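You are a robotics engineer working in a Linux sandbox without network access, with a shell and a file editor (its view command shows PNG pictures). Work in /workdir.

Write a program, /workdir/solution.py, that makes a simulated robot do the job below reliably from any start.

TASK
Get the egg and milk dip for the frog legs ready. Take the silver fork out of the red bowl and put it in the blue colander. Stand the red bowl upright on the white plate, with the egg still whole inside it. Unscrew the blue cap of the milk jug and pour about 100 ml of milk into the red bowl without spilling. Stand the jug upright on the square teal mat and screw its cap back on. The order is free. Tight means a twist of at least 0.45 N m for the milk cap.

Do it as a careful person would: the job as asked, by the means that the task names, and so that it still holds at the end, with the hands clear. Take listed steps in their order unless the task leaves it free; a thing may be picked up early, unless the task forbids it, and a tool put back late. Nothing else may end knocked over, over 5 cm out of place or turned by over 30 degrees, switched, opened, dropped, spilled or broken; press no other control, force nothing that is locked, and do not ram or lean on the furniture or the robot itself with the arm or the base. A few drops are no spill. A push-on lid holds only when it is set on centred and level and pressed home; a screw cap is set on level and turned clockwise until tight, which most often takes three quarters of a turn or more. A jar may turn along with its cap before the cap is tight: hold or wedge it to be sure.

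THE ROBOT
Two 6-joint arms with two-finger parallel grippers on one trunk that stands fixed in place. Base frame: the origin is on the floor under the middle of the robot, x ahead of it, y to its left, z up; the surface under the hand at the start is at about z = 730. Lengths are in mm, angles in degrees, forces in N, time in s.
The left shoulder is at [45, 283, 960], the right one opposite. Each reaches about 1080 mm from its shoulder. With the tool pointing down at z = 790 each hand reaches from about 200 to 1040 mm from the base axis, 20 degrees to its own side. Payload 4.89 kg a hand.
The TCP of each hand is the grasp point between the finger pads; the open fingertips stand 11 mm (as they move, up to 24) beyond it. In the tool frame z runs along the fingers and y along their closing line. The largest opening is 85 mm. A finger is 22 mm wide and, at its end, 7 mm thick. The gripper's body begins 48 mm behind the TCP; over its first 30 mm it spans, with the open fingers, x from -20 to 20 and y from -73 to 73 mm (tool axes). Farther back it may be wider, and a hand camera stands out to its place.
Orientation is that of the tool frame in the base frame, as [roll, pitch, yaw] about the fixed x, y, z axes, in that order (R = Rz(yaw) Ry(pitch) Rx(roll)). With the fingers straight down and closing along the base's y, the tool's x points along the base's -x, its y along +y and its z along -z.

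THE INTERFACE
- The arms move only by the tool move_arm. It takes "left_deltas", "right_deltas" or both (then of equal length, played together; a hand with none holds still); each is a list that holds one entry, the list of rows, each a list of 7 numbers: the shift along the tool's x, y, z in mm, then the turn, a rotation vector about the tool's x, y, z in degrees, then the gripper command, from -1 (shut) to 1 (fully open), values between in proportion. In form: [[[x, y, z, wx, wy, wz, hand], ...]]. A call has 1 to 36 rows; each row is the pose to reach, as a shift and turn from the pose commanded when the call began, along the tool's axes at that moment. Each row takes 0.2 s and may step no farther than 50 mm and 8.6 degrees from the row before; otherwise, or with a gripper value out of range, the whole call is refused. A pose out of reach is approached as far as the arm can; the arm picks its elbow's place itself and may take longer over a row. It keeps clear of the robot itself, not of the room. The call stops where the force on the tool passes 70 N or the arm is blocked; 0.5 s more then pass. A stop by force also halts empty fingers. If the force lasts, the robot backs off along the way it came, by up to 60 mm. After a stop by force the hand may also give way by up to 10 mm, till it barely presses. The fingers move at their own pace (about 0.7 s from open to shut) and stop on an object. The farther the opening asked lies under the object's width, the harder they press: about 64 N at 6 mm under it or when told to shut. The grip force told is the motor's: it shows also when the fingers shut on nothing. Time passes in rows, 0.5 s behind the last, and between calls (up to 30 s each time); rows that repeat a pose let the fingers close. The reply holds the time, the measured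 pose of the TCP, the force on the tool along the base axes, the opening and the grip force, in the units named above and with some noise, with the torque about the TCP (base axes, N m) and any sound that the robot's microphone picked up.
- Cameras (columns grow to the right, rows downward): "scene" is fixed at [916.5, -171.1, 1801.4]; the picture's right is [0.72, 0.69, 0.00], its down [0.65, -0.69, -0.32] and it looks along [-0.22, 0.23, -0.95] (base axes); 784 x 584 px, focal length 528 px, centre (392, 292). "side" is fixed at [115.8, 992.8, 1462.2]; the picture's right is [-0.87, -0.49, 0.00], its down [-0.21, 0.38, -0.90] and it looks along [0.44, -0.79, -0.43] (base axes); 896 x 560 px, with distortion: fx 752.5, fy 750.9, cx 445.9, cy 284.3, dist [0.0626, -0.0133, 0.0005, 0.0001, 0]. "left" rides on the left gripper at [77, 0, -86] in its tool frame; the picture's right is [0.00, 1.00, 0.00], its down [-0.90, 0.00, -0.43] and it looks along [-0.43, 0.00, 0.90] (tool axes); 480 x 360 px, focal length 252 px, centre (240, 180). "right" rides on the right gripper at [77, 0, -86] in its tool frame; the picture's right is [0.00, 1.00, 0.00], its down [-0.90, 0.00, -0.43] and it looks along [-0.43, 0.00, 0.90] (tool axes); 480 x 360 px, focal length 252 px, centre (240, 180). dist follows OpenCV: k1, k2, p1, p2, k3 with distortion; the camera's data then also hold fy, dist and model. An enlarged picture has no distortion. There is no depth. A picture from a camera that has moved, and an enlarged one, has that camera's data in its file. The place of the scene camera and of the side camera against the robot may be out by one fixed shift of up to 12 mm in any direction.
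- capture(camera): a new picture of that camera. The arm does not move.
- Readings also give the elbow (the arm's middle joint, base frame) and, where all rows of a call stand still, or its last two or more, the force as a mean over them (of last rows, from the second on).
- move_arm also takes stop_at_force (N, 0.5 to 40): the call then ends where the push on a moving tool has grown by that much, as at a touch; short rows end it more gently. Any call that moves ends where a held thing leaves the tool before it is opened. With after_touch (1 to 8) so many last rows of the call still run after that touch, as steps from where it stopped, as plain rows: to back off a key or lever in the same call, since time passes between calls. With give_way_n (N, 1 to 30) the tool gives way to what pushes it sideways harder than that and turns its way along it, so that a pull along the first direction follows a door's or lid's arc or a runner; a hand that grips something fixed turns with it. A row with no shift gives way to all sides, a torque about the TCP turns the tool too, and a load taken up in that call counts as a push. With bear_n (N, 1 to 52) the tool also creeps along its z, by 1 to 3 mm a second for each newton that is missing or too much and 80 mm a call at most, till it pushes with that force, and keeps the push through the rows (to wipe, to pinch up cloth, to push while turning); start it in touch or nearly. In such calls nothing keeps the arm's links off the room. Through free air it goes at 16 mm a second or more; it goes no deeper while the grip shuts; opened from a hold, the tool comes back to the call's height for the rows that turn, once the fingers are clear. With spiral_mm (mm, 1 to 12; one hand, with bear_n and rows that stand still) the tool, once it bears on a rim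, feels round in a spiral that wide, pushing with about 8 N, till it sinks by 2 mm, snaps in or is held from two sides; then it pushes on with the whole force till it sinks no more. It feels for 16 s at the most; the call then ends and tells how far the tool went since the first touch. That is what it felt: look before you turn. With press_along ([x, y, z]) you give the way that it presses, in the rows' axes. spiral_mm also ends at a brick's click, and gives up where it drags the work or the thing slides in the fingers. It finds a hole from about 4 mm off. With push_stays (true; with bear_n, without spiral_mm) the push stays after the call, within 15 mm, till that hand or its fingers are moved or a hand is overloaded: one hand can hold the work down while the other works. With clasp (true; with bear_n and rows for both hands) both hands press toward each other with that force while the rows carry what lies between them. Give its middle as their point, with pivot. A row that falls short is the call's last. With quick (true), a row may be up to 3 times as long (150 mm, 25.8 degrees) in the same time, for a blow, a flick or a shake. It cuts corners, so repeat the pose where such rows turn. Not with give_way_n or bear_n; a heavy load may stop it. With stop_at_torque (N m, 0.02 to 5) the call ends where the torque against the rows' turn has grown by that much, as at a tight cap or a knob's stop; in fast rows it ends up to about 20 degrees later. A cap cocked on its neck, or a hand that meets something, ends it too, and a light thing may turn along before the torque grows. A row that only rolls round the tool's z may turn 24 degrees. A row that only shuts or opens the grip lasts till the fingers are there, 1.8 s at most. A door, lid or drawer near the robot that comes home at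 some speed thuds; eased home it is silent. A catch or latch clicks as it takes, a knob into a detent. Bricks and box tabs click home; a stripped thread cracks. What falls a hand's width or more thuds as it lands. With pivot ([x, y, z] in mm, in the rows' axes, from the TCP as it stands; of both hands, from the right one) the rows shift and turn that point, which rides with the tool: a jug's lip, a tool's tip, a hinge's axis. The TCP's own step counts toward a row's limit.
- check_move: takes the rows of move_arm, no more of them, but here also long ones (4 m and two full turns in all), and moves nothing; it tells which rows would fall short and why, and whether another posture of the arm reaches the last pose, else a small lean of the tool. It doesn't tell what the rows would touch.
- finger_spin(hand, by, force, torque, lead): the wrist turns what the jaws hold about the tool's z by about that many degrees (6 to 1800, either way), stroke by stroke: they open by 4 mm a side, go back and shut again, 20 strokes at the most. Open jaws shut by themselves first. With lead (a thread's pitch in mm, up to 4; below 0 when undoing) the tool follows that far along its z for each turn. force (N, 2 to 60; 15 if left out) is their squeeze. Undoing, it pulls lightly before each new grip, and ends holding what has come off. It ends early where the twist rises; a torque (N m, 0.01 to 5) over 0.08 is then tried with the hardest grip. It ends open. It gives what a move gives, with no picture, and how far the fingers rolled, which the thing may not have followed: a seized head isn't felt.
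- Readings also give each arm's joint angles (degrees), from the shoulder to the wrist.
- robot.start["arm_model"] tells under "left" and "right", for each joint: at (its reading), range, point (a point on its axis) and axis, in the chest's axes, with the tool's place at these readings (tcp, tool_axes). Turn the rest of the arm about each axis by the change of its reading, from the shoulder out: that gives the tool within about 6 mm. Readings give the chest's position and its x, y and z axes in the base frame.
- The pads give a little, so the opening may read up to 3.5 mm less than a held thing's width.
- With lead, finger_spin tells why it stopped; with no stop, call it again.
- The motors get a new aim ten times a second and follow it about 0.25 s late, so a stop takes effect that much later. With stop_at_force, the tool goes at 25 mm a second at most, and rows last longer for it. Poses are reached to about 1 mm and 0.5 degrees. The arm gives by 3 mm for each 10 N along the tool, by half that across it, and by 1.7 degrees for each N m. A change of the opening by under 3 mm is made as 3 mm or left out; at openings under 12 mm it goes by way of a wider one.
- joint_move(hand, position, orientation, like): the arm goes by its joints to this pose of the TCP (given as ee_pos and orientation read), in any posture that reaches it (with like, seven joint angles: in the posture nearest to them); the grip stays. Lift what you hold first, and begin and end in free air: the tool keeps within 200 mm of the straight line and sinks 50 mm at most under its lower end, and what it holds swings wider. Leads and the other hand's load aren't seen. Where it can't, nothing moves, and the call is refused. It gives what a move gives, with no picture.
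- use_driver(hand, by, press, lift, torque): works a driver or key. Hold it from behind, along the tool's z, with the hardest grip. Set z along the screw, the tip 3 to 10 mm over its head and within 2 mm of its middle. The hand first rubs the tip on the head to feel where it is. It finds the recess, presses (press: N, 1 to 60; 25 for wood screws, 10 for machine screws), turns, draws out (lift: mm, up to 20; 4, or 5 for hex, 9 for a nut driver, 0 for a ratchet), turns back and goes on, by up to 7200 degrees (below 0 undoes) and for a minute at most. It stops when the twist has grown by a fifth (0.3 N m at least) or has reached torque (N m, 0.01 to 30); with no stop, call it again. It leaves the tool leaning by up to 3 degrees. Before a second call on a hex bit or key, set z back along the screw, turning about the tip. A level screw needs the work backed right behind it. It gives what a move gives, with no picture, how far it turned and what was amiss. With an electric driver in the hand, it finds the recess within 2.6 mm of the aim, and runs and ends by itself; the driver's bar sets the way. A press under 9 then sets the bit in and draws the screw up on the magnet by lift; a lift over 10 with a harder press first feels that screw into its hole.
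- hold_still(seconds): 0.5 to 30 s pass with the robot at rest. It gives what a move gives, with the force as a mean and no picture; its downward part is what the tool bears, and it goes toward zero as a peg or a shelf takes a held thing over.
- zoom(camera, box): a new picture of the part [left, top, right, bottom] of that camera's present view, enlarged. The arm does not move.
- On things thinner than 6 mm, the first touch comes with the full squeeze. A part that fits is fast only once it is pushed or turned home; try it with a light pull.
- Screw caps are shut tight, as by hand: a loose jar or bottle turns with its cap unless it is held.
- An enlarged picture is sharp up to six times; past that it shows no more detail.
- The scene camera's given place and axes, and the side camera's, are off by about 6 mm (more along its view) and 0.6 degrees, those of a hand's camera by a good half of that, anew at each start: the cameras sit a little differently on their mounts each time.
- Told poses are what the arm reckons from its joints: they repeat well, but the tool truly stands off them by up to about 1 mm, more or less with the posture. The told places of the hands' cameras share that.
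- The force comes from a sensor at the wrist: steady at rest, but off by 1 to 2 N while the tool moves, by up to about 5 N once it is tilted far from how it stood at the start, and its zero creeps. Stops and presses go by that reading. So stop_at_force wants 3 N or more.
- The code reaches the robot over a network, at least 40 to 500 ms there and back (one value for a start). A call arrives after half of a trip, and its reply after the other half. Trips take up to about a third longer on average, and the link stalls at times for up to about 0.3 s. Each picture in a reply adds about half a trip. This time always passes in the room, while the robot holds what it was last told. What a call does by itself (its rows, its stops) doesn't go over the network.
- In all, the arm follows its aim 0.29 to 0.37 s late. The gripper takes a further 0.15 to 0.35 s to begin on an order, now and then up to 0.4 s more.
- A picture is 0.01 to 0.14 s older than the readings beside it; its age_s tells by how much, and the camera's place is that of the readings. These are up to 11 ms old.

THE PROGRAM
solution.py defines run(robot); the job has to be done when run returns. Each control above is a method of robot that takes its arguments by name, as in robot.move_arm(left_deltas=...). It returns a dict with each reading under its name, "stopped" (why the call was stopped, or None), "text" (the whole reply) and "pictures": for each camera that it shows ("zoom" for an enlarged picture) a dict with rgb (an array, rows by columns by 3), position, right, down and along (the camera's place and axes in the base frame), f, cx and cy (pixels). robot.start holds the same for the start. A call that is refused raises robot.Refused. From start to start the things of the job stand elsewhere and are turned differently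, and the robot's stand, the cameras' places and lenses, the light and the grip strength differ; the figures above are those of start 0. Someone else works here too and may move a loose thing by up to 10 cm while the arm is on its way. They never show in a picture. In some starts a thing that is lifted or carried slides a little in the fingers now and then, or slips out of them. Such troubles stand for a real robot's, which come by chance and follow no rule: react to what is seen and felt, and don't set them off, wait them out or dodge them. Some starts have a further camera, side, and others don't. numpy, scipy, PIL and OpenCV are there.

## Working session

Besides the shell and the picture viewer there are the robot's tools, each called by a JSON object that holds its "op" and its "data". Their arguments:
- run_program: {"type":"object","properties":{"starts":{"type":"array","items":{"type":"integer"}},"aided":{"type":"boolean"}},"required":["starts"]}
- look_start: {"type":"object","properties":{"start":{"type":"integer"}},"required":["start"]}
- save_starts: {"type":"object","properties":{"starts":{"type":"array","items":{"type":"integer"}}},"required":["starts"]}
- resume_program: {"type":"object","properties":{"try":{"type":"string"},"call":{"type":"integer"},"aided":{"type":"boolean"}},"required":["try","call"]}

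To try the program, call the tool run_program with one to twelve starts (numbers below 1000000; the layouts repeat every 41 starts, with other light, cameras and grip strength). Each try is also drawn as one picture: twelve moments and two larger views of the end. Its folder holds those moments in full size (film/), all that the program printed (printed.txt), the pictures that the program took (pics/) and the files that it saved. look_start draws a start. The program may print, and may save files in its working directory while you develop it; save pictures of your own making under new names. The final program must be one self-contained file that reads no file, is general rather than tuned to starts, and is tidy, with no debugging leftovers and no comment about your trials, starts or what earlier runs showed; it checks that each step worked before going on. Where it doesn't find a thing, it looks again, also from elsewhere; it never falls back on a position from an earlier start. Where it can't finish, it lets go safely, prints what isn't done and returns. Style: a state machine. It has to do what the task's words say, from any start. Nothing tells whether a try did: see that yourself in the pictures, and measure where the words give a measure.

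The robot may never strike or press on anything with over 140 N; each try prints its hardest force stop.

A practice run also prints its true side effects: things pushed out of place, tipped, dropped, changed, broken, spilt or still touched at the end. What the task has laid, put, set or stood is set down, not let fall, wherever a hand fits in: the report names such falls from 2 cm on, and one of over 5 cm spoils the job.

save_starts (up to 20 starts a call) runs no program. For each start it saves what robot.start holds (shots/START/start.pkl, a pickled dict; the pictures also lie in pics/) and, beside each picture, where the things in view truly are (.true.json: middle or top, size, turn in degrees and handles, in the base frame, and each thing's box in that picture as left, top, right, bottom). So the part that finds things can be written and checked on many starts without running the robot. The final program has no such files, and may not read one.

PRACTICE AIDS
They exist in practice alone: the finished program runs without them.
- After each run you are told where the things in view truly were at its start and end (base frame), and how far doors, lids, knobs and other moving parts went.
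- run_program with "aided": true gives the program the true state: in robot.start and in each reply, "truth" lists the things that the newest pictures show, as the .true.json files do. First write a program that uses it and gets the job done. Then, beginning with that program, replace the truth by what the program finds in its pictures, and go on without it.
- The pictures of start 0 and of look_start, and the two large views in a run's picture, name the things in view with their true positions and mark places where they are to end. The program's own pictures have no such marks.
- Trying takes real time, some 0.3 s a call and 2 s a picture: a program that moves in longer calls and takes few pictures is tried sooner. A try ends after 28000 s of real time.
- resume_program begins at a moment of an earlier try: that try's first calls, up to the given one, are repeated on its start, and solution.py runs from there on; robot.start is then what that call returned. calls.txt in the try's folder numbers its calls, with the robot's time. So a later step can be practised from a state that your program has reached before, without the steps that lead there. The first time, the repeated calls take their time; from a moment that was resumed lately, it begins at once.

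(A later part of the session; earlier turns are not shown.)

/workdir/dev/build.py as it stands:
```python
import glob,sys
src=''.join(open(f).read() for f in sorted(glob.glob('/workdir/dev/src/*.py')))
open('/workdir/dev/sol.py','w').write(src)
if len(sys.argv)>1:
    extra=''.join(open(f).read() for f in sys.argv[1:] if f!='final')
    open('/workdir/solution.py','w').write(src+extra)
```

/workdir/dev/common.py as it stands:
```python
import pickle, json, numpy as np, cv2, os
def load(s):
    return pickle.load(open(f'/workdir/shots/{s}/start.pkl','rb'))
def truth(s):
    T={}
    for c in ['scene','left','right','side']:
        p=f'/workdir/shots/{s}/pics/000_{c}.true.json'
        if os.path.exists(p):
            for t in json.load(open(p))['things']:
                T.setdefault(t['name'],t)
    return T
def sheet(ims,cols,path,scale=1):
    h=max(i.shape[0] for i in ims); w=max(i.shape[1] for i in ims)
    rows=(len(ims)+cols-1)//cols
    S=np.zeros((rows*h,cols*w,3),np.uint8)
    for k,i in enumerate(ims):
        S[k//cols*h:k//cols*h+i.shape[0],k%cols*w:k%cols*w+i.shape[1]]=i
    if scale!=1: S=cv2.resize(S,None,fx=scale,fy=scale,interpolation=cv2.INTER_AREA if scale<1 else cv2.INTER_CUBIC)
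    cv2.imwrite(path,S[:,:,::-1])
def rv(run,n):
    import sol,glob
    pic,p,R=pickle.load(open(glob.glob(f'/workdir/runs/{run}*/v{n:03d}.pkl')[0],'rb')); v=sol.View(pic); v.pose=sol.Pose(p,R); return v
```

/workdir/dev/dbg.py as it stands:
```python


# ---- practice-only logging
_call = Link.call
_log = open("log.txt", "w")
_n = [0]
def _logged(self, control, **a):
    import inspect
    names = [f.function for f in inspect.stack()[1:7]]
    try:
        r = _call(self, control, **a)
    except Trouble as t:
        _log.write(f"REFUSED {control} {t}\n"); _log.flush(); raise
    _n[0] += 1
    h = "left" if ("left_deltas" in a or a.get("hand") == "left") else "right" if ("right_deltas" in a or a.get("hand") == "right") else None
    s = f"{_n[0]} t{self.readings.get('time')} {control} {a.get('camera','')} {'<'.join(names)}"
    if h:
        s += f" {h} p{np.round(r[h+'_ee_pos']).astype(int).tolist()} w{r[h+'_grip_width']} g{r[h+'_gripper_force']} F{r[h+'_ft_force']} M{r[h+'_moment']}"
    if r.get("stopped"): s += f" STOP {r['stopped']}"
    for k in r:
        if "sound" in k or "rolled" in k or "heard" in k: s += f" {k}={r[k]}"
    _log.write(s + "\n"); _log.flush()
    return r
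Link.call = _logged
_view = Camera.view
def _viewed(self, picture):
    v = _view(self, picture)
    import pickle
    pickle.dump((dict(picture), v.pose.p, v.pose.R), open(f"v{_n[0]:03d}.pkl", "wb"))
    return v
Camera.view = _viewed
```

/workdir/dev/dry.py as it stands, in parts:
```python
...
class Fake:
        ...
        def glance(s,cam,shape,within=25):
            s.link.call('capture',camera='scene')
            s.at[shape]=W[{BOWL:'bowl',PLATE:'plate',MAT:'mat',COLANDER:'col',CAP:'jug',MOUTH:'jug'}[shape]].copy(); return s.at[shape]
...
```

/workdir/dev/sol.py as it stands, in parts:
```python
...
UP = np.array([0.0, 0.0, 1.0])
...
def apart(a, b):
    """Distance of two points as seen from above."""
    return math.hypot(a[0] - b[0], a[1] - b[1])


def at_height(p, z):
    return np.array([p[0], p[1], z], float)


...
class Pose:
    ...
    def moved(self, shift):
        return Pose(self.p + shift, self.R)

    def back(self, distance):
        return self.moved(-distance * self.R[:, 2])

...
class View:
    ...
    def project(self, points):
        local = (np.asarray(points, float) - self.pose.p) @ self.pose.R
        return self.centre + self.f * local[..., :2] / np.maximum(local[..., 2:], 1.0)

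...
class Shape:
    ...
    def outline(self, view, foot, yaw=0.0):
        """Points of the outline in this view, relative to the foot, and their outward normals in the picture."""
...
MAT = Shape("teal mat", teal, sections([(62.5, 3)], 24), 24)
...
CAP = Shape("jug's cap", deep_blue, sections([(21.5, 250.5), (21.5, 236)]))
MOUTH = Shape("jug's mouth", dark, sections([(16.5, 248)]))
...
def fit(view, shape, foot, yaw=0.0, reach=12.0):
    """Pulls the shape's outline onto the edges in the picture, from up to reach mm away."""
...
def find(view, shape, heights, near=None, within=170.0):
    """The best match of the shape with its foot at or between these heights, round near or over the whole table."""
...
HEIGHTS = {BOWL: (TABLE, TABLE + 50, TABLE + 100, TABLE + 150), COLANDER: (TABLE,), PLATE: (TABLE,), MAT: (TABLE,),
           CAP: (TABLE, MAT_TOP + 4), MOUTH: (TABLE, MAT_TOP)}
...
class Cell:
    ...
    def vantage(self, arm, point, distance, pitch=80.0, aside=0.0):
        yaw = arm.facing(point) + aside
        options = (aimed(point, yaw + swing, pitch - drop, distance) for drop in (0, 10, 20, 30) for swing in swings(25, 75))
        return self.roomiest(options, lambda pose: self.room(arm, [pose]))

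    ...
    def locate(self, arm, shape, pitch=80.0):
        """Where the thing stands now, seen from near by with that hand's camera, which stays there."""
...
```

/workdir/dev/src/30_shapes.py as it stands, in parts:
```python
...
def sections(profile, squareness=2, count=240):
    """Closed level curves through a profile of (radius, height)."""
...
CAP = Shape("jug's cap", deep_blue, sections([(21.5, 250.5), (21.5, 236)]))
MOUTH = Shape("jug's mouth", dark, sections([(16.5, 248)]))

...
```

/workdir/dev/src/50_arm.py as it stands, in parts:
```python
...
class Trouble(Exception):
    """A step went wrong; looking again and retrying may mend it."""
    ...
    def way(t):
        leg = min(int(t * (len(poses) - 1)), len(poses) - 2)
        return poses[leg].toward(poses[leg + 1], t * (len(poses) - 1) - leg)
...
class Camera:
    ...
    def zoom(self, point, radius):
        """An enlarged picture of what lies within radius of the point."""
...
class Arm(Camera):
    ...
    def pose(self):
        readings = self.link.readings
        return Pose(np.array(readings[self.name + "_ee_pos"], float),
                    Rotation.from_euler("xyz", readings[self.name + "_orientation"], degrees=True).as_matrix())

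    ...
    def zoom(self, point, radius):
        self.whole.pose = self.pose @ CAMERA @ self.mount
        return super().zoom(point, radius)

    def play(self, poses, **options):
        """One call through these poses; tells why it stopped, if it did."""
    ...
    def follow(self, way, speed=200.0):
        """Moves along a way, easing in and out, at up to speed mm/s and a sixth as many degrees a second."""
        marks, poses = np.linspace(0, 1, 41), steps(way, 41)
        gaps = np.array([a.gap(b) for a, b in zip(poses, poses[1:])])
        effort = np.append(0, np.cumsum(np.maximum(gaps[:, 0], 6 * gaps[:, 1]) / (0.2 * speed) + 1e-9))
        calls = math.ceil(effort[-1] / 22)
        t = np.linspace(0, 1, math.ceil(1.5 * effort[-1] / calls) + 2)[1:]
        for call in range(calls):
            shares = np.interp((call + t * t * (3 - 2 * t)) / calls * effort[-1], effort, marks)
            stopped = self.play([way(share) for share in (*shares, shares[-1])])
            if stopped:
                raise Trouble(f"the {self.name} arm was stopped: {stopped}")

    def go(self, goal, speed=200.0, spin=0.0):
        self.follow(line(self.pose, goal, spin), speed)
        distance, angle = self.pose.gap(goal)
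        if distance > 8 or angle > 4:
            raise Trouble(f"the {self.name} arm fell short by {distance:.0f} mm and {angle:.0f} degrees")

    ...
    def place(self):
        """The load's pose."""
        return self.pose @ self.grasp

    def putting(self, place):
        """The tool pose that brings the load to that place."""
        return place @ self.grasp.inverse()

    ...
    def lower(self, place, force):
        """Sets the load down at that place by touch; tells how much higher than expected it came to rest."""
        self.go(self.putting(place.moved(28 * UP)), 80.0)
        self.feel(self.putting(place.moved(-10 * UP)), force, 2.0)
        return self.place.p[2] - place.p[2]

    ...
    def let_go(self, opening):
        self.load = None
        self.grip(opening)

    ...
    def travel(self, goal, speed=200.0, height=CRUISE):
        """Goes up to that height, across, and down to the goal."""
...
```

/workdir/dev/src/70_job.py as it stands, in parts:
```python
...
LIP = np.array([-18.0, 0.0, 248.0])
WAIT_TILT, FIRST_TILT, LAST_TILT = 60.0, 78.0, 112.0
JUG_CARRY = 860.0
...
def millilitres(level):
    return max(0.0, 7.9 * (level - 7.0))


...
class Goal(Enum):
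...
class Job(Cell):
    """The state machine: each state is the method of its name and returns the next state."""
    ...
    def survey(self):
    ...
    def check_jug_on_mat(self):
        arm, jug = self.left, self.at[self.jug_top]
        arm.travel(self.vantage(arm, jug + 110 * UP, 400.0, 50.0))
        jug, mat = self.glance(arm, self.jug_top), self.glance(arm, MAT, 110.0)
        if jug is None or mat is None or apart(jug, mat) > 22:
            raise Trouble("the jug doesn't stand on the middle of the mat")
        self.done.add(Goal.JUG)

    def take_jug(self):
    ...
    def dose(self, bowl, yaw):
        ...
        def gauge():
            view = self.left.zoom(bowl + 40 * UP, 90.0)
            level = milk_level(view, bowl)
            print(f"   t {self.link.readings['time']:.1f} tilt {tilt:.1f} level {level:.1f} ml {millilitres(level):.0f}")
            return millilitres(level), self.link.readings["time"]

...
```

```bash
cd /workdir/runs; stat -c '%y %n' 01[4-9]*/film.png 01[4-9]*/solution.py 019*/v001.pkl 019*/v1[0-9]0.pkl 019*/v2[0-9][05].pkl| sort | cut -c12-19,36-; ../dev/lg 019_start0 131 170 | cut -c1-150; ../dev/lg 019_start0 228 276 | cut -c1-200
```

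```text
00:00:00 014_start0/film.png
00:00:00 014_start9/film.png
00:00:00 015_start0/film.png
00:00:00 015_start9/film.png
00:00:00 016_start9/film.png
00:00:00 017_start9/film.png
00:00:00 018_start9/film.png
00:00:00 019_start0/film.png
00:00:00 019_start9/film.png
02:48:12 014_start9/solution.py
02:48:14 014_start0/solution.py
03:04:36 015_start9/solution.py
03:04:38 015_start0/solution.py
03:21:57 016_start9/solution.py
03:25:54 017_start9/solution.py
03:33:07 018_start9/solution.py
03:42:33 019_start0/solution.py
03:42:33 019_start9/solution.py
03:42:34 019_start0/v001.pkl
03:42:35 019_start9/v001.pkl
03:49:07 019_start9/v110.pkl
03:49:36 019_start9/v120.pkl
03:51:14 019_start9/v140.pkl
03:51:41 019_start9/v150.pkl
03:54:34 019_start0/v170.pkl
03:54:50 019_start0/v180.pkl
03:55:17 019_start0/v190.pkl
03:56:00 019_start0/v200.pkl
03:57:13 019_start9/v205.pkl
03:58:42 019_start9/v215.pkl
03:59:33 019_start9/v220.pkl
04:00:18 019_start9/v225.pkl
04:00:55 019_start0/v235.pkl
04:01:08 019_start9/v230.pkl
04:01:40 019_start0/v250.pkl
04:02:57 019_start9/v245.pkl
04:03:15 019_start9/v250.pkl
04:04:12 019_start0/v275.pkl
04:05:34 019_start9/v275.pkl
131 t318.0 <travel<check_jug_on_mat<stand_jug L[440, 146, 1118] w85.1 g0.0 F[0.1, 0.0, 0.8] M[-0.01, 0.07, -0.02]
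132 t318.0 zoom left <glance<check_jug_on_mat<stand_jug<run
133 t318.0 zoom left <glance<check_jug_on_mat<stand_jug<run
134 t321.7 <travel<locate<find_jug L[619, 82, 1107] w85.1 g0.0 F[-0.3, 0.2, 0.4] M[-0.02, -0.03, 0.0]
135 t321.7 zoom left <glance<locate<find_jug<hold_jug
136 t321.7 zoom left <find_jug<hold_jug
137 t328.6 <hold_jug R[491, 34, 965] w84.8 g0.0 F[-2.5, -2.7, -1.1] M[0.36, -0.38, 0.13]
138 t328.6 zoom left <glance<still_there<hold_jug<run
139 t330.7 <reach<hold_jug R[500, 41, 955] w46.8 g0.1 F[-2.8, -2.9, -0.3] M[0.32, -0.32, 0.11]
140 t334.2 <feel<reach<hold_jug R[535, 66, 920] w46.8 g0.2 F[-2.5, -2.7, -0.8] M[0.34, -0.34, 0.12]
141 t336.3 <grip<take<hold_jug R[535, 66, 920] w15.7 g63.6 F[-1.8, -3.0, 0.1] M[0.31, -0.27, 0.09]
142 t336.3 zoom left <glance<locate<unscrew<run
143 t338.4 <travel<unscrew L[577, 97, 1090] w85.1 g0.1 F[0.4, 0.2, 0.4] M[-0.02, 0.06, 0.0]
144 t339.9 <travel<unscrew L[578, 98, 1078] w85.1 g0.0 F[-0.1, 0.5, 0.5] M[-0.07, -0.01, 0.0]
145 t339.9 zoom left <glance<still_there<unscrew<run
146 t342.2 <reach<unscrew L[578, 97, 1047] w62.4 g0.0 F[0.0, -0.3, 0.5] M[0.06, 0.02, 0.0]
147 t345.7 <feel<reach<unscrew L[578, 97, 991] w62.4 g0.1 F[-0.2, -0.1, 0.4] M[0.03, -0.02, 0.0]
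148 t380.3 finger_spin  spin<unscrew L[576, 98, 1000] w42.3 g62.7 F[-0.2, 0.0, 0.2] M[0.0, -0.01, -0.01] STOP it has come off its thread and is still 
149 t381.8 <grip<take<unscrew L[576, 98, 1000] w42.3 g62.8 F[-0.1, -0.2, 0.2] M[0.03, 0.0, -0.01]
150 t385.1 <unscrew L[576, 98, 1060] w42.3 g63.0 F[-0.2, 0.0, 0.2] M[0.0, -0.02, -0.02]
151 t386.8 <travel<locate<unscrew L[576, 98, 1090] w42.3 g62.8 F[-0.3, -0.3, 0.2] M[0.05, -0.03, -0.02]
152 t391.7 <travel<locate<unscrew L[605, 88, 1091] w42.3 g62.8 F[-0.6, -0.1, 0.4] M[0.02, -0.09, -0.01]
153 t396.6 <travel<locate<unscrew L[635, 77, 1092] w42.3 g62.5 F[-0.2, 0.0, 0.3] M[0.01, -0.02, -0.02]
154 t396.6 zoom left <glance<locate<unscrew<run
155 t402.3 <travel<pour L[360, 521, 1168] w42.3 g62.7 F[-0.4, -0.2, 0.3] M[0.03, -0.05, -0.01]
156 t402.3 zoom scene zoom<glance<was_moved<pour
157 t406.5 <carry_jug<pour R[535, 66, 1038] w15.7 g63.4 F[-2.5, -2.9, -4.4] M[0.31, -0.28, 0.13]
158 t413.6 <follow<carry_jug<pour R[351, -269, 1044] w15.7 g63.9 F[0.0, -0.3, -3.8] M[0.05, -0.22, 0.0]
159 t420.3 <travel<pour L[454, -107, 1091] w42.3 g62.8 F[-0.3, -0.1, 0.3] M[0.02, -0.01, 0.04]
160 t422.0 <travel<pour L[452, -107, 1044] w42.3 g62.7 F[0.2, 0.2, 0.4] M[-0.01, 0.05, 0.0]
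161 t422.0 zoom left <glance<pour
162 t422.0 zoom left <glance<still_there<pour<run
163 t422.0 zoom left <gauge<dose<pour<run
164 t427.3 <follow<tip<dose<pour R[365, -269, 936] w15.7 g63.4 F[0.4, 0.5, -4.0] M[-0.06, -0.14, 0.04]
165 t428.4 <dose<pour R[366, -269, 935] w15.7 g63.6 F[0.5, -0.5, -4.5] M[0.06, -0.11, -0.04]
166 t428.4 zoom left <gauge<dose<pour<run
167 t429.8 <dose<pour R[366, -269, 935] w15.7 g63.1 F[0.3, -0.4, -4.6] M[0.03, -0.13, -0.04]
168 t429.8 zoom left <gauge<dose<pour<run
169 t431.3 <dose<pour R[367, -268, 934] w15.7 g63.6 F[1.2, -0.7, -4.8] M[0.07, -0.01, -0.06]
170 t431.3 zoom left <gauge<dose<pour<run
228 t505.7 <follow<carry_jug<return_jug R[533, 68, 1036] w15.7 g63.6 F[-2.3, -2.3, -3.0] M[0.24, -0.22, 0.1]
229 t505.7 zoom scene zoom<glance<was_moved<return_jug
230 t509.3 <lower<set_jug_down<return_jug R[534, 68, 948] w15.7 g63.7 F[-2.7, -3.3, -2.8] M[0.33, -0.24, 0.16]
231 t513.3 <feel<lower<set_jug_down<return_jug R[535, 68, 920] w15.7 g63.8 F[-2.0, -3.3, -2.3] M[0.29, -0.13, 0.22] STOP row 17 (right hand) touch
232 t515.4 <grip<let_go<set_jug_down<return_jug R[535, 68, 920] w47.6 g0.1 F[-2.8, -3.3, -0.2] M[0.37, -0.31, 0.17]
233 t517.9 <set_jug_down<return_jug R[492, 38, 965] w47.6 g0.0 F[-2.2, -3.1, -0.6] M[0.39, -0.29, 0.17]
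234 t522.2 <travel<check_jug_on_mat<return_jug L[440, 147, 1117] w42.3 g62.4 F[0.5, 0.3, 0.8] M[-0.09, 0.14, -0.05]
235 t522.2 zoom left <glance<check_jug_on_mat<return_jug<run
236 t522.2 zoom left <glance<check_jug_on_mat<return_jug<run
237 t526.0 <travel<locate<find_jug L[625, 82, 1094] w42.3 g62.9 F[-1.0, 0.1, 0.0] M[-0.01, -0.12, 0.0]
238 t526.0 zoom left <glance<locate<find_jug<hold_jug
239 t526.0 zoom left <find_jug<hold_jug
240 t528.5 <hold_jug R[490, 36, 960] w47.6 g0.0 F[-1.9, -3.2, -1.1] M[0.41, -0.3, 0.19]
241 t528.5 zoom left <glance<still_there<hold_jug<run
242 t530.6 <reach<hold_jug R[500, 43, 951] w47.6 g0.1 F[-1.9, -2.4, -0.6] M[0.3, -0.28, 0.12]
243 t534.1 <feel<reach<hold_jug R[533, 68, 916] w47.6 g0.0 F[-2.5, -3.0, -0.7] M[0.37, -0.34, 0.13]
244 t536.4 <grip<take<hold_jug R[533, 68, 916] w15.7 g63.8 F[-2.3, -2.9, 2.4] M[0.3, -0.41, 0.15]
245 t538.1 <travel<locate<screw_on L[635, 80, 1090] w42.3 g63.3 F[-0.8, 0.8, 0.4] M[-0.1, -0.1, 0.01]
246 t539.6 <travel<locate<screw_on L[635, 80, 1088] w42.3 g63.0 F[-0.3, 0.5, 0.1] M[-0.06, -0.02, -0.01]
247 t539.6 zoom left <glance<locate<screw_on<run
248 t541.9 <travel<screw_on L[574, 99, 1089] w42.3 g62.9 F[0.0, 0.4, 0.1] M[-0.05, 0.01, -0.01]
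249 t543.4 <travel<screw_on L[576, 100, 1073] w42.3 g62.2 F[-0.1, 0.6, 0.9] M[-0.09, 0.0, -0.01]
250 t543.4 zoom left <regard<screw_on
251 t546.3 <lower<screw_on L[576, 100, 1018] w42.3 g62.9 F[-0.5, 0.1, 0.2] M[-0.01, -0.06, -0.02]
252 t549.9 <feel<lower<screw_on L[576, 100, 995] w42.3 g62.4 F[-0.2, 0.2, 1.0] M[-0.01, 0.03, -0.01] STOP row 14 (left hand) touch
253 t552.0 <travel<locate<screw_on L[575, 99, 1090] w42.3 g62.8 F[-0.3, 0.1, -0.1] M[-0.01, -0.03, -0.01]
254 t553.9 <travel<locate<screw_on L[633, 80, 1090] w42.3 g63.2 F[-0.9, 0.8, -0.1] M[-0.11, -0.11, 0.0]
255 t555.4 <travel<locate<screw_on L[633, 80, 1087] w42.3 g62.5 F[-0.7, 0.8, 0.3] M[-0.11, -0.09, 0.0]
256 t555.4 zoom left <glance<locate<screw_on<run
257 t557.7 <travel<screw_on L[576, 100, 1090] w42.3 g62.7 F[-0.1, 0.5, -0.1] M[-0.05, 0.01, -0.01]
258 t559.2 <travel<screw_on L[574, 99, 1073] w42.3 g62.8 F[-0.3, 0.1, 0.3] M[-0.02, -0.01, -0.01]
259 t559.2 zoom left <regard<screw_on
260 t562.1 <lower<screw_on L[576, 99, 1018] w42.3 g62.5 F[-0.5, 0.4, 0.8] M[-0.06, -0.05, -0.01]
261 t565.8 <feel<lower<screw_on L[576, 100, 995] w42.3 g63.0 F[0.0, 0.5, 0.9] M[-0.04, 0.04, 0.0] STOP row 15 (left hand) touch
262 t595.6 finger_spin  spin<screw_on L[575, 98, 993] w62.4 g0.0 F[0.0, 0.4, 0.3] M[-0.07, 0.02, -0.01] STOP the twist at the wrist rose to the torque asked for fingers r
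263 t597.1 <grip<let_go<screw_on L[575, 98, 993] w65.5 g0.1 F[-0.2, 0.6, 0.2] M[-0.08, 0.0, -0.01]
264 t599.6 <screw_on L[575, 98, 1063] w65.5 g0.1 F[0.1, 0.4, 0.0] M[-0.04, 0.03, -0.02]
265 t601.7 <grip<let_go<screw_on R[533, 68, 916] w47.6 g0.0 F[-1.8, -2.9, -1.0] M[0.38, -0.27, 0.18]
266 t604.2 <screw_on R[490, 37, 961] w47.6 g0.1 F[-1.6, -3.6, -1.1] M[0.45, -0.29, 0.23]
267 t605.9 <travel<locate<screw_on L[576, 99, 1090] w85.1 g0.1 F[0.1, 0.5, -0.1] M[-0.08, 0.05, -0.01]
268 t609.0 <travel<locate<screw_on L[616, 85, 1104] w85.1 g0.1 F[-0.5, 0.6, 0.4] M[-0.08, -0.05, 0.0]
269 t609.0 zoom left <glance<locate<screw_on<run
270 t614.7 <travel<review L[361, 520, 1173] w85.1 g0.0 F[-0.3, 0.1, 0.4] M[0.0, -0.03, -0.01]
271 t617.0 <travel<review R[490, 36, 1090] w85.1 g0.1 F[-2.6, -2.8, -1.1] M[0.38, -0.37, 0.1]
272 t622.7 <travel<review R[359, -519, 1171] w85.1 g0.1 F[-0.7, -1.1, -1.1] M[0.16, -0.09, -0.01]
273 t622.7 zoom scene zoom<glance<was_moved<review
274 t622.7 zoom scene zoom<glance<was_moved<review
275 t622.7 zoom scene zoom<glance<was_moved<review
276 t622.7 zoom scene zoom<glance<was_moved<review
```

View /workdir/runs/019_start0/film.png

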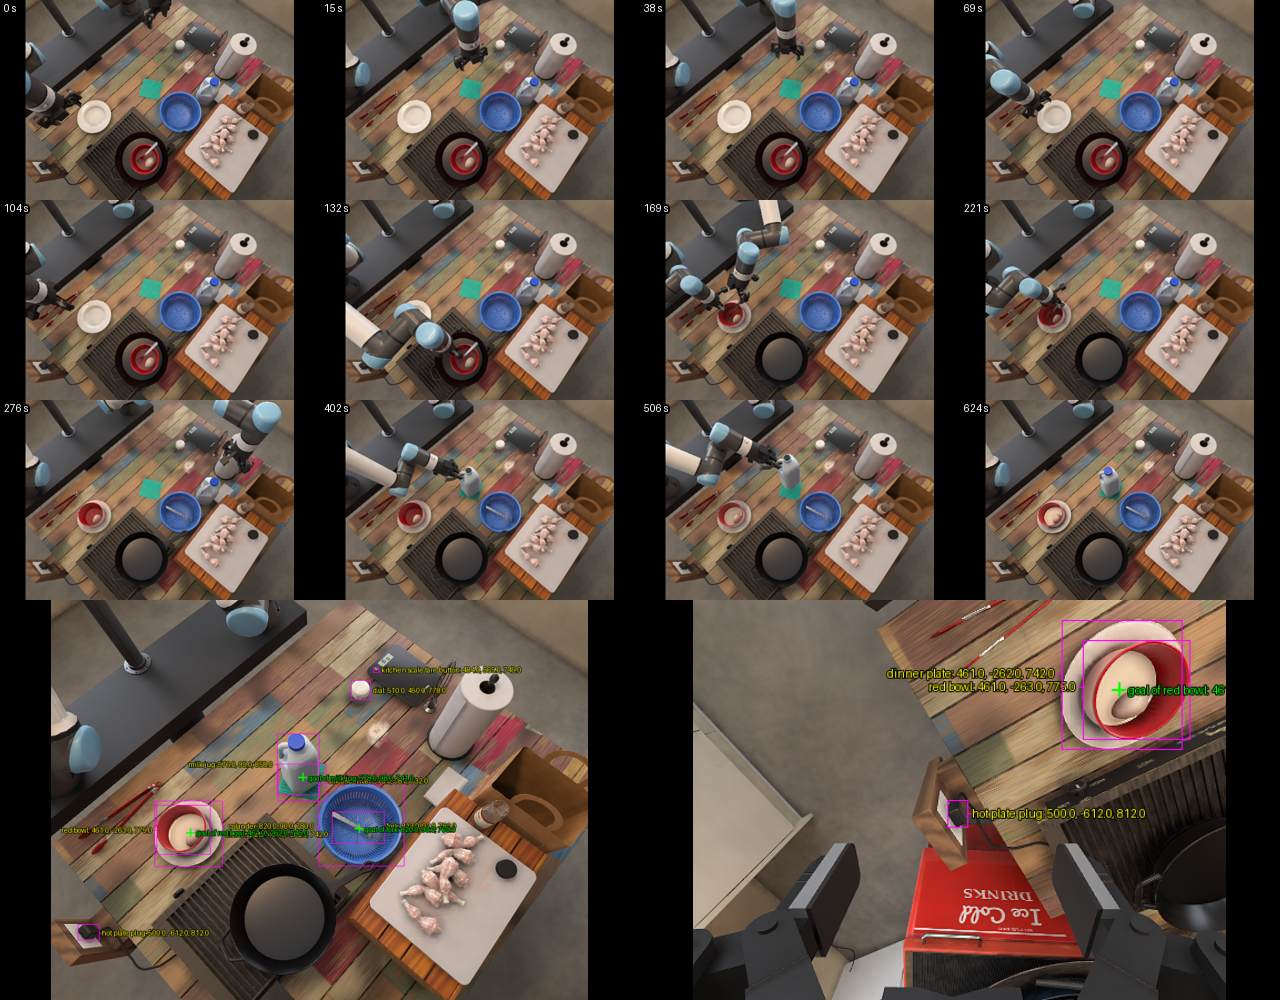

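```bash
cd /workdir/dev; cat >> common.py <<'E'
def overlay(v,shape,foot,yaw=0,col=(255,255,0),img=None):
    img=np.ascontiguousarray(v.rgb.astype(np.uint8)) if img is None else img
    pts,_=shape.outline(v,np.array(foot,float),yaw)
    for p in v.project(np.array(foot,float)+pts)[::2]: cv2.circle(img,(int(round(p[0])),int(round(p[1]))),1,col,-1)
    return img
E
cat > t15.py <<'E'
from common import *
from sol import *
ims=[]
for run,n,sh,f in (('019_start0',154,MOUTH,(577,98,734)),('019_start0',238,MOUTH,(577,98,734)),('019_start0',247,MOUTH,(577,98,734)),('019_start0',250,CAP,(576,100,1073-257.5)),('019_start0',235,MOUTH,(577,98,734)),('019_start0',236,MAT,(578,98,730)),('019_start0',133,MAT,(578,98,730)),('019_start0',145,CAP,(578,98,734)),('019_start0',276,MAT,(578,98,730))):
    v=rv(run,n); f=np.array(f,float); s=fit(v,sh,f,reach=15) if n==250 else find(v,sh,HEIGHTS[sh],f,30); s2=fit(v,sh,s.foot,s.yaw,6)
    print(n,s.foot.round(1),round(s.score,2),s2.foot.round(1)); ims.append(cv2.resize(overlay(v,sh,s2.foot,s2.yaw),(480,360)))
sheet(ims,3,'/workdir/v/out.png',0.8)
E
python3 t15.py; grep -n "def weigh" -A25 e7.py | head -50
```

```text
154 [575.9  98.2 730. ] 1.0 [575.9  98.2 727.9]
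238 [577.5  99.9 730. ] 0.92 [577.8  99.8 727.4]
247 [575.5  99.6 730. ] 0.93 [575.5  99.6 728.1]
250 [575.6  99.8 815.8] 0.6 [575.7  99.7 815.6]
235 [582.6  97.6 730. ] 0.7 [586.4  96.2 727.2]
236 [578.   98.4 730. ] 0.61 [577.3  98.6 731.3]
133 [577.9  98.1 730. ] 0.61 [577.   98.4 731.7]
145 [578.   97.3 734.1] 0.88 [578.   97.3 734.2]
276 [578.   97.6 730. ] 0.61 [579.1  96.6 733.6]
```

View /workdir/v/out.png

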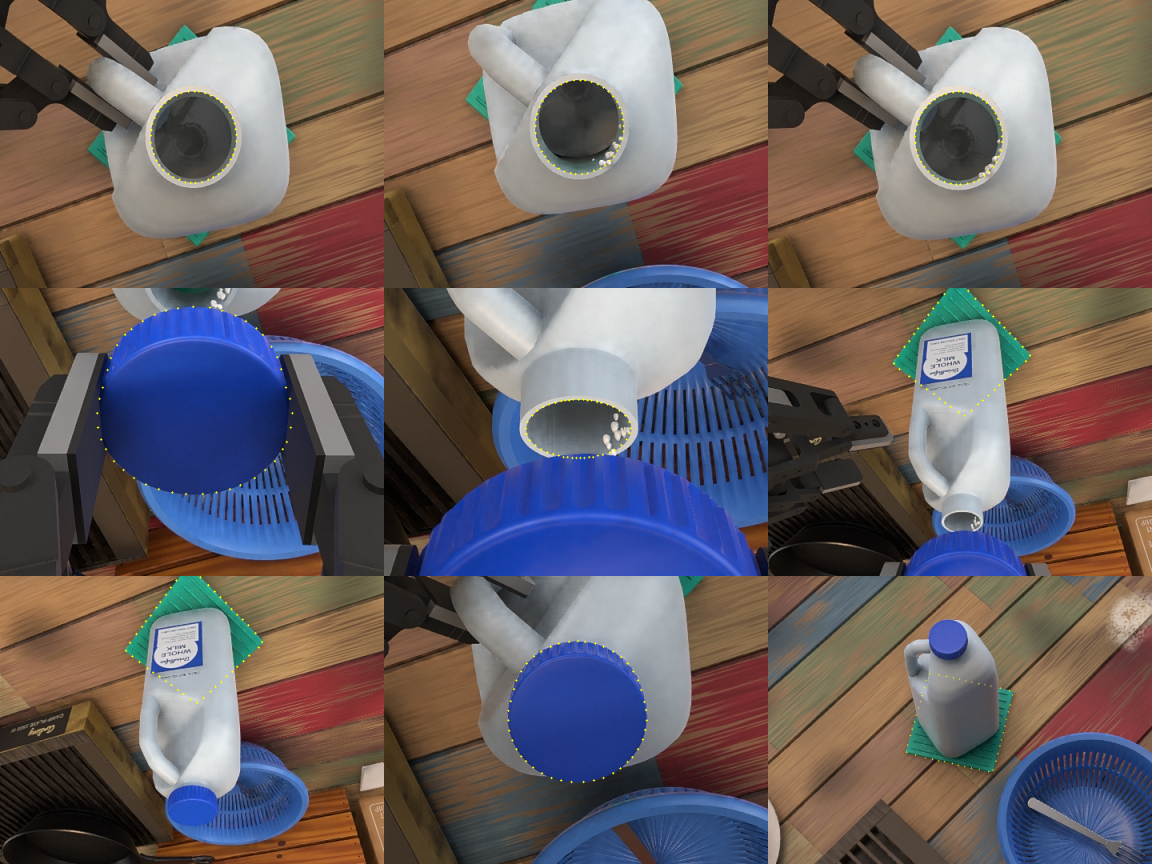

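```bash
cd /workdir/dev; python3 - <<'E'
p='src/30_shapes.py'; s=open(p).read()
s=s.replace("sections([(16.5, 248)])","sections([(16.0, 248)])"); open(p,'w').write(s)
p='src/70_job.py'; s=open(p).read()
s=s.replace('''        arm.travel(self.vantage(arm, jug + 110 * UP, 400.0, 50.0))
        jug, mat = self.glance(arm, self.jug_top), self.glance(arm, MAT, 110.0)
        if jug is None or mat is None or apart(jug, mat) > 22:''','''        arm.travel(self.vantage(arm, jug + 70 * UP, 420.0, 52.0))
        mat = self.glance(arm, MAT, 110.0)
        if mat is None or apart(jug, mat) > 20:''')
s=s.replace("60.0, 78.0, 112.0","60.0, 84.0, 112.0")
s=s.replace('''            print(f"   t {self.link.readings['time']:.1f} tilt {tilt:.1f} level {level:.1f} ml {millilitres(level):.0f}")
''','')
s=s.replace('''            view = self.left.zoom(bowl + 40 * UP, 90.0)
            level = milk_level(view, bowl)
''','''            level = milk_level(self.left.zoom(bowl + 40 * UP, 90.0), bowl)
''')
open(p,'w').write(s)
p='src/50_arm.py'; s=open(p).read()
old=s[s.index("        calls = math.ceil(effort[-1] / 22)"):s.index("    def go(self")]
new='''        calls = math.ceil(effort[-1] / 30)
        rows = math.ceil(effort[-1] / calls) + 3
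        progress = np.cumsum(np.minimum(np.minimum(np.arange(rows) + 1, rows - np.arange(rows)), 4))
        for call in range(calls):
            shares = np.interp((call + progress / progress[-1]) / calls * effort[-1], effort, marks)
            stopped = self.play([way(share) for share in (*shares, shares[-1])])
            if stopped:
                raise Trouble(f"the {self.name} arm was stopped: {stopped}")

'''
s=s.replace(old,new); open(p,'w').write(s)
E
cat >> dbg.py <<'E'
_level = milk_level
_jobs = []
_init = Job.__init__
def _init2(self, robot):
    _init(self, robot); _jobs.append(self)
Job.__init__ = _init2
def milk_level(view, bowl):
    l = _level(view, bowl)
    j = _jobs[0]
    _log_extra.append(f"{j.link.readings['time']:.1f} tilt {math.degrees(math.acos(j.right.place.R[2, 2])):.1f} level {l:.1f}")
    open("milk.txt", "w").write("\n".join(_log_extra) + "\n")
    return l
_log_extra = []
E
cat > weigh.py <<'E'


def run(robot):
    j = Job(robot)
    j.survey()
    jug0 = j.locate(j.left, CAP).copy()
    j.run()
    if Goal.CAP not in j.done:
        return
    print("last level", _log_extra[-1])
    L, R = j.left, j.right
    j.take_jug()
    scale = at_height(jug0 + [-283, 330, 0], 748)
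    L.go(L.pose.moved(15 * UP), 80.0)
    L.go(L.putting(Pose(scale + 60 * UP, L.place.R)), 130.0)
    L.lower(Pose(scale, L.place.R), 3.0)
    L.let_go(70.0)
    L.go(L.pose.back(70.0))
    j.at[CAP] = scale
    d = at_height(jug0 + [-356, 335, 0], 748)
    L.travel(j.vantage(L, d, 330.0, 55.0))
    v = L.zoom(d, 55.0)
    cv2.imwrite("scale.png", v.rgb[:, :, ::-1].astype(np.uint8))
E
python3 build.py dbg.py weigh.py; timeout 100 python3 dry.py 0 9 5 16
```

```text
0 269 517 {} 4
9 273 532 {} 4
5 270 514 {} 4
16 270 517 {'slack': (-999, 'RETURN_JUG', 'left')} 4
```

{"op": "run_program", "data": {"starts": [1,2,3,4,5,6]}}

```text
start 1: the program crashed; ended at 630 s after 269 calls; force stops 0; side effects: none; picture: runs/020_start1/film.png
truly, at the start (base frame, mm): fork middle [894.0, -295.0, 877.0], turned 85.0 degrees; colander middle [870.0, -9.0, 780.0], turned -90.0 degrees; red bowl middle [907.0, -320.0, 861.0], turned -90.0 degrees; dinner plate middle [416.0, 60.0, 742.0], turned -12.0 degrees; milk jug middle [906.0, 182.0, 854.0], turned -66.0 degrees; silicone trivet middle [662.0, 110.0, 732.0], turned -80.0 degrees; dial middle [560.0, 350.0, 778.0], turned to 0.0 degrees (shut 0.0, open 355.0)
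truly, at the end (base frame, mm): fork middle [863.0, -8.0, 761.0], turned -166.0 degrees; colander middle [869.0, -9.0, 780.0], turned -90.0 degrees; red bowl middle [416.0, 62.0, 775.0], turned -92.0 degrees; dinner plate middle [416.0, 60.0, 742.0], turned -12.0 degrees; milk jug middle [675.0, 115.0, 858.0], turned -107.0 degrees; silicone trivet middle [662.0, 110.0, 732.0], turned -80.0 degrees; milk cap middle [675.0, 115.0, 977.0], turned 170.0 degrees; egg middle [453.0, 55.0, 761.0], turned 162.0 degrees; dial middle [560.0, 350.0, 778.0], turned to 0.0 degrees (shut 0.0, open 355.0); kitchen timer middle [560.0, 350.0, 747.0], turned -90.0 degrees; paper towel roll middle [888.0, 427.0, 880.0], turned -90.0 degrees; frog leg middle [1080.0, 75.0, 976.0]; cayenne jar middle [1090.0, 160.0, 1005.0], turned -90.0 degrees; standing whisk middle [765.0, 484.0, 851.0], turned -90.0 degrees; tongs middle [335.0, -465.0, 745.0], turned -90.0 degrees; frog leg middle [1096.0, 43.0, 974.0]
truly, parts that move: dial turns from 0 (shut) to 355 (open) degrees: 0 at the start, 0 to 0 on the way, 0 at the end; kitchen scale tare button slides from 0 (shut) to 2 (open) mm: -0 at the start, -0 to -0 on the way, -0 at the end; heat knob turns from 0 (shut) to 240 (open) degrees: 0 at the start, 0 to 0 on the way, 0 at the end
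TAKE_JUG: the milk jug slipped out of the fingers
Poured about 96 ml.
The dip is ready.
last level 489.6 tilt 84.3 level 19.2
Traceback (most recent call last):
  File "solution.py", line 1379, in run
    j.take_jug()
    ~~~~~~~~~~^^
  File "solution.py", line 1107, in take_jug
    arm.go(arm.pose.moved(60 * UP), 60.0)
    ~~~~~~^^^^^^^^^^^^^^^^^^^^^^^^^^^^^^^
  File "solution.py", line 600, in go
    self.follow(line(self.pose, goal, spin), speed)
    ~~~~~~~~~~~^^^^^^^^^^^^^^^^^^^^^^^^^^^^^^^^^^^^
  File "solution.py", line 595, in follow
    stopped = self.play([way(share) for share in (*shares, shares[-1])])
  File "solution.py", line 582, in play
    raise Trouble(f"the {self.load.name} slipped out of the fingers")
<run_path>.Trouble: the milk jug slipped out of the fingers

start 2: the program ran to its end; ended at 481 s after 197 calls; force stops 0; side effects: none; picture: runs/020_start2/film.png
truly, at the start (base frame, mm): fork middle [845.0, -195.0, 877.0], turned 85.0 degrees; colander middle [820.0, 91.0, 780.0], turned -90.0 degrees; red bowl middle [857.0, -220.0, 861.0], turned -90.0 degrees; dinner plate middle [360.0, 152.0, 742.0], turned -74.0 degrees; milk jug middle [856.0, 282.0, 854.0], turned -66.0 degrees; silicone trivet middle [576.0, 60.0, 732.0], turned -17.0 degrees; heat knob middle [585.0, -390.0, 772.0], turned to 0.0 degrees (shut 0.0, open 240.0); cast iron skillet middle [857.0, -179.0, 844.0], turned 73.0 degrees; hot plate middle [770.0, -275.0, 774.0], turned -90.0 degrees
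truly, at the end (base frame, mm): fork middle [813.0, 92.0, 761.0], turned -167.0 degrees; colander middle [819.0, 91.0, 780.0], turned -90.0 degrees; red bowl middle [361.0, 153.0, 775.0], turned -46.0 degrees; dinner plate middle [360.0, 152.0, 742.0], turned -74.0 degrees; milk jug middle [574.0, 60.0, 858.0], turned -101.0 degrees; silicone trivet middle [576.0, 60.0, 732.0], turned -18.0 degrees; hot plate plug middle [500.0, -612.0, 812.0], turned -180.0 degrees; dial middle [510.0, 450.0, 778.0], turned to 0.0 degrees (shut 0.0, open 355.0); kitchen scale tare button middle [484.0, 565.0, 749.0], slid to -0.0 (shut 0.0, open 2.0)
truly, parts that move: heat knob turns from 0 (shut) to 240 (open) degrees: 0 at the start, 0 to 0 on the way, 0 at the end; dial turns from 0 (shut) to 355 (open) degrees: 0 at the start, 0 to 0 on the way, 0 at the end; kitchen scale tare button slides from 0 (shut) to 2 (open) mm: -0 at the start, -0 to -0 on the way, -0 at the end
POUR: the left arm fell short by 222 mm and 34 degrees
POUR: the left arm fell short by 228 mm and 34 degrees
POUR: the left arm fell short by 225 mm and 34 degrees
POUR: the left arm fell short by 229 mm and 35 degrees
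POUR: the left arm fell short by 226 mm and 34 degrees
Not done: the jug on the mat, the milk in the bowl, the cap tight again

start 3: the program ran to its end; ended at 610 s after 273 calls; force stops 0; side effects: none; picture: runs/020_start3/film.png
truly, at the start (base frame, mm): fork middle [945.0, -345.0, 877.0], turned 85.0 degrees; colander middle [920.0, -59.0, 780.0], turned -90.0 degrees; red bowl middle [957.0, -370.0, 861.0], turned -90.0 degrees; dinner plate middle [466.0, -193.0, 742.0], turned 53.0 degrees; milk jug middle [956.0, 132.0, 854.0], turned -66.0 degrees; silicone trivet middle [611.0, 33.0, 732.0], turned 171.0 degrees; dial middle [610.0, 300.0, 778.0], turned to 0.0 degrees (shut 0.0, open 355.0); kitchen timer middle [610.0, 300.0, 747.0], turned -90.0 degrees
truly, at the end (base frame, mm): fork middle [911.0, -60.0, 763.0], turned -166.0 degrees; colander middle [919.0, -60.0, 780.0], turned -90.0 degrees; red bowl middle [467.0, -191.0, 775.0], turned -92.0 degrees; dinner plate middle [466.0, -193.0, 742.0], turned 53.0 degrees; milk jug middle [674.0, 463.0, 872.0], turned -109.0 degrees; silicone trivet middle [611.0, 33.0, 732.0], turned 171.0 degrees; milk cap middle [674.0, 463.0, 991.0], turned 160.0 degrees; kitchen scale tare button middle [584.0, 415.0, 749.0], slid to -0.0 (shut 0.0, open 2.0); dial middle [610.0, 300.0, 778.0], turned to 0.0 degrees (shut 0.0, open 355.0); kitchen scale middle [670.0, 470.0, 739.0], turned -90.0 degrees; kitchen timer middle [610.0, 300.0, 747.0], turned -90.0 degrees; standing whisk middle [815.0, 434.0, 851.0], turned -90.0 degrees; tongs middle [385.0, -515.0, 745.0], turned -90.0 degrees; paper towel roll middle [937.0, 377.0, 880.0], turned -90.0 degrees
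truly, parts that move: dial turns from 0 (shut) to 355 (open) degrees: 0 at the start, 0 to 0 on the way, 0 at the end; kitchen scale tare button slides from 0 (shut) to 2 (open) mm: -0 at the start, -0 to -0 on the way, -0 at the end; heat knob turns from 0 (shut) to 240 (open) degrees: 0 at the start, 0 to 0 on the way, 0 at the end
Poured about 103 ml.
The dip is ready.
last level 447.3 tilt 86.2 level 20.0

start 4: the program ran to its end; ended at 660 s after 267 calls; force stops 0; side effects: none; picture: runs/020_start4/film.png
truly, at the start (base frame, mm): fork middle [894.0, -295.0, 877.0], turned 85.0 degrees; colander middle [870.0, -9.0, 780.0], turned -90.0 degrees; red bowl middle [907.0, -320.0, 861.0], turned -90.0 degrees; dinner plate middle [371.0, -207.0, 742.0], turned -91.0 degrees; milk jug middle [906.0, 182.0, 854.0], turned -66.0 degrees; silicone trivet middle [535.0, 186.0, 732.0], turned 99.0 degrees; dial middle [560.0, 350.0, 778.0], turned to 0.0 degrees (shut 0.0, open 355.0); milk cap middle [906.0, 182.0, 973.0], turned -66.0 degrees; heat knob middle [635.0, -490.0, 772.0], turned to 0.0 degrees (shut 0.0, open 240.0); cast iron skillet middle [907.0, -279.0, 844.0], turned 73.0 degrees; kitchen timer middle [560.0, 350.0, 747.0], turned -90.0 degrees
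truly, at the end (base frame, mm): fork middle [863.0, -9.0, 761.0], turned -165.0 degrees; colander middle [868.0, -10.0, 780.0], turned -89.0 degrees; red bowl middle [371.0, -205.0, 775.0], turned -93.0 degrees; dinner plate middle [371.0, -207.0, 742.0], turned -91.0 degrees; milk jug middle [624.0, 512.0, 872.0], turned -99.0 degrees; silicone trivet middle [534.0, 186.0, 732.0], turned 99.0 degrees; milk cap middle [624.0, 512.0, 991.0], turned 170.0 degrees; kitchen scale tare button middle [534.0, 465.0, 749.0], slid to -0.0 (shut 0.0, open 2.0); dial middle [560.0, 350.0, 778.0], turned to 0.0 degrees (shut 0.0, open 355.0); kitchen timer middle [560.0, 350.0, 747.0], turned -90.0 degrees; kitchen scale middle [620.0, 520.0, 739.0], turned -90.0 degrees; standing whisk middle [765.0, 484.0, 851.0], turned -90.0 degrees; paper towel roll middle [888.0, 427.0, 880.0], turned -90.0 degrees; tongs middle [335.0, -465.0, 745.0], turned -90.0 degrees; hot plate plug middle [550.0, -712.0, 812.0], turned 180.0 degrees
truly, parts that move: dial turns from 0 (shut) to 355 (open) degrees: 0 at the start, 0 to 0 on the way, 0 at the end; heat knob turns from 0 (shut) to 240 (open) degrees: 0 at the start, 0 to 0 on the way, 0 at the end; kitchen scale tare button slides from 0 (shut) to 2 (open) mm: -0 at the start, -0 to -0 on the way, -0 at the end
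Poured about 106 ml.
The dip is ready.
last level 486.2 tilt 84.8 level 20.4

start 5: the program ran to its end; ended at 627 s after 265 calls; force stops 0; side effects: none; picture: runs/020_start5/film.png
truly, at the start (base frame, mm): fork middle [844.0, -245.0, 877.0], turned 85.0 degrees; colander middle [820.0, 41.0, 780.0], turned -90.0 degrees; red bowl middle [857.0, -270.0, 861.0], turned -90.0 degrees; dinner plate middle [427.0, -144.0, 742.0], turned -7.0 degrees; milk jug middle [856.0, 232.0, 854.0], turned -66.0 degrees; silicone trivet middle [397.0, 162.0, 732.0], turned 37.0 degrees; milk cap middle [856.0, 232.0, 973.0], turned -66.0 degrees
truly, at the end (base frame, mm): fork middle [812.0, 43.0, 761.0], turned -165.0 degrees; colander middle [818.0, 41.0, 780.0], turned -90.0 degrees; red bowl middle [426.0, -143.0, 775.0], turned -89.0 degrees; dinner plate middle [427.0, -144.0, 742.0], turned -7.0 degrees; milk jug middle [573.0, 562.0, 872.0], turned -75.0 degrees; silicone trivet middle [397.0, 162.0, 732.0], turned 37.0 degrees; milk cap middle [573.0, 562.0, 991.0], turned -167.0 degrees; kitchen scale tare button middle [484.0, 515.0, 749.0], slid to -0.0 (shut 0.0, open 2.0); dial middle [510.0, 400.0, 778.0], turned to 0.0 degrees (shut 0.0, open 355.0); kitchen timer middle [510.0, 400.0, 747.0], turned -90.0 degrees; kitchen scale middle [570.0, 570.0, 739.0], turned -90.0 degrees; standing whisk middle [715.0, 534.0, 851.0], turned -90.0 degrees; hot plate plug middle [500.0, -662.0, 812.0], turned 180.0 degrees; paper towel roll middle [838.0, 477.0, 880.0], turned -90.0 degrees; tongs middle [285.0, -415.0, 745.0], turned -90.0 degrees
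truly, parts that move: dial turns from 0 (shut) to 355 (open) degrees: 0 at the start, 0 to 0 on the way, 0 at the end; kitchen scale tare button slides from 0 (shut) to 2 (open) mm: -0 at the start, -0 to -0 on the way, -0 at the end; heat knob turns from 0 (shut) to 240 (open) degrees: 0 at the start, 0 to 0 on the way, 0 at the end
Poured about 104 ml.
The dip is ready.
last level 459.3 tilt 84.5 level 20.2

start 6: the program ran to its end; ended at 555 s after 271 calls; force stops 0; side effects: none; picture: runs/020_start6/film.png
truly, at the start (base frame, mm): fork middle [844.0, -245.0, 877.0], turned 85.0 degrees; colander middle [820.0, 41.0, 780.0], turned -90.0 degrees; red bowl middle [857.0, -270.0, 861.0], turned -90.0 degrees; dinner plate middle [368.0, -95.0, 742.0], turned -93.0 degrees; milk jug middle [856.0, 232.0, 854.0], turned -66.0 degrees; silicone trivet middle [588.0, 153.0, 732.0], turned -12.0 degrees; milk cap middle [856.0, 232.0, 973.0], turned -66.0 degrees
truly, at the end (base frame, mm): fork middle [810.0, 42.0, 763.0], turned -166.0 degrees; colander middle [818.0, 41.0, 780.0], turned -91.0 degrees; red bowl middle [368.0, -94.0, 775.0], turned -89.0 degrees; dinner plate middle [368.0, -95.0, 742.0], turned -93.0 degrees; milk jug middle [574.0, 561.0, 872.0], turned -101.0 degrees; silicone trivet middle [588.0, 153.0, 732.0], turned -11.0 degrees; milk cap middle [574.0, 561.0, 991.0], turned 171.0 degrees; kitchen scale tare button middle [484.0, 515.0, 749.0], slid to -0.0 (shut 0.0, open 2.0); dial middle [510.0, 400.0, 778.0], turned to 0.0 degrees (shut 0.0, open 355.0); kitchen timer middle [510.0, 400.0, 747.0], turned -90.0 degrees; kitchen scale middle [570.0, 570.0, 739.0], turned -90.0 degrees; standing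 whisk middle [715.0, 534.0, 851.0], turned -90.0 degrees; hot plate plug middle [500.0, -662.0, 812.0], turned 180.0 degrees; paper towel roll middle [838.0, 477.0, 880.0], turned -90.0 degrees; tongs middle [285.0, -415.0, 745.0], turned -90.0 degrees
truly, parts that move: dial turns from 0 (shut) to 355 (open) degrees: 0 at the start, 0 to 0 on the way, 0 at the end; kitchen scale tare button slides from 0 (shut) to 2 (open) mm: -0 at the start, -0 to -0 on the way, -0 at the end; heat knob turns from 0 (shut) to 240 (open) degrees: 0 at the start, 0 to 0 on the way, 0 at the end
Poured about 106 ml.
The dip is ready.
last level 405.5 tilt 86.4 level 20.4
```

```bash
cd /workdir/runs; ../dev/sh out 4 0.55 020_start{3,4,5,6}/scale.png; for s in 1 3 4 5 6; do echo "-- $s: $(awk '$5>0{printf "%s/%s ",$3,$5}' 020_start$s/milk.txt)"; done; grep -n "left the tool" -B2 020_start1/log.txt | cut -c1-220
```

```text
-- 1: 92.8/9.2 92.8/14.1 92.8/15.8 92.8/16.5 92.8/16.2 93.9/17.1 93.9/19.5 84.3/19.2 
-- 3: 93.6/0.9 94.1/8.2 94.1/12.8 94.1/13.2 94.8/13.8 95.4/16.9 85.2/16.4 94.9/17.0 96.1/17.6 95.7/19.5 86.2/20.0 
-- 4: 92.7/6.4 93.5/11.9 93.6/13.1 94.0/17.2 84.1/17.0 94.1/17.8 94.1/18.6 95.0/19.0 84.8/20.4 
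-- 5: 92.0/2.6 93.1/12.2 93.1/13.1 93.0/12.6 93.6/16.2 83.7/17.0 93.2/17.5 94.2/17.8 94.4/19.0 84.5/20.2 
-- 6: 93.8/5.1 94.3/9.0 94.3/13.0 94.3/13.0 95.0/17.0 84.8/16.3 94.8/17.2 95.1/17.7 95.7/18.3 95.8/20.0 86.4/20.4 
120-120 t290.8 move_arm  play<feel<reach<take_jug<run<run left p[899, 182, 988] w70.4 g0.1 F[0.3, 0.8, 1.3] M[-0.11, 0.13, -0.03]
121-121 t293.2 move_arm  play<grip<take<take_jug<run<run left p[899, 182, 989] w42.8 g68.1 F[0.7, 1.0, 3.4] M[-0.21, 0.08, -0.03]
122:122 t295.7 move_arm  play<follow<go<take_jug<run<run left p[899, 181, 1048] w13.6 g1.8 F[0.6, 1.4, 0.8] M[-0.18, 0.13, -0.07] STOP stopped in row 10 (left hand): the held thing left the tool; the commanded pose is no
--
267-267 t626.1 move_arm  play<feel<reach<take_jug<run<<module> left p[666, 115, 992] w70.0 g0.0 F[0.0, 1.2, 0.7] M[-0.15, 0.06, -0.05]
268-268 t628.2 move_arm  play<grip<take<take_jug<run<<module> left p[666, 115, 992] w42.5 g67.7 F[0.3, 1.2, 0.5] M[-0.12, 0.09, -0.02]
269:269 t630.3 move_arm  play<follow<go<take_jug<run<<module> left p[666, 115, 1044] w0.0 g4.1 F[0.3, 1.4, 0.2] M[-0.19, 0.07, -0.07] STOP stopped in row 8 (left hand): the held thing left the tool; the commanded pose is
```

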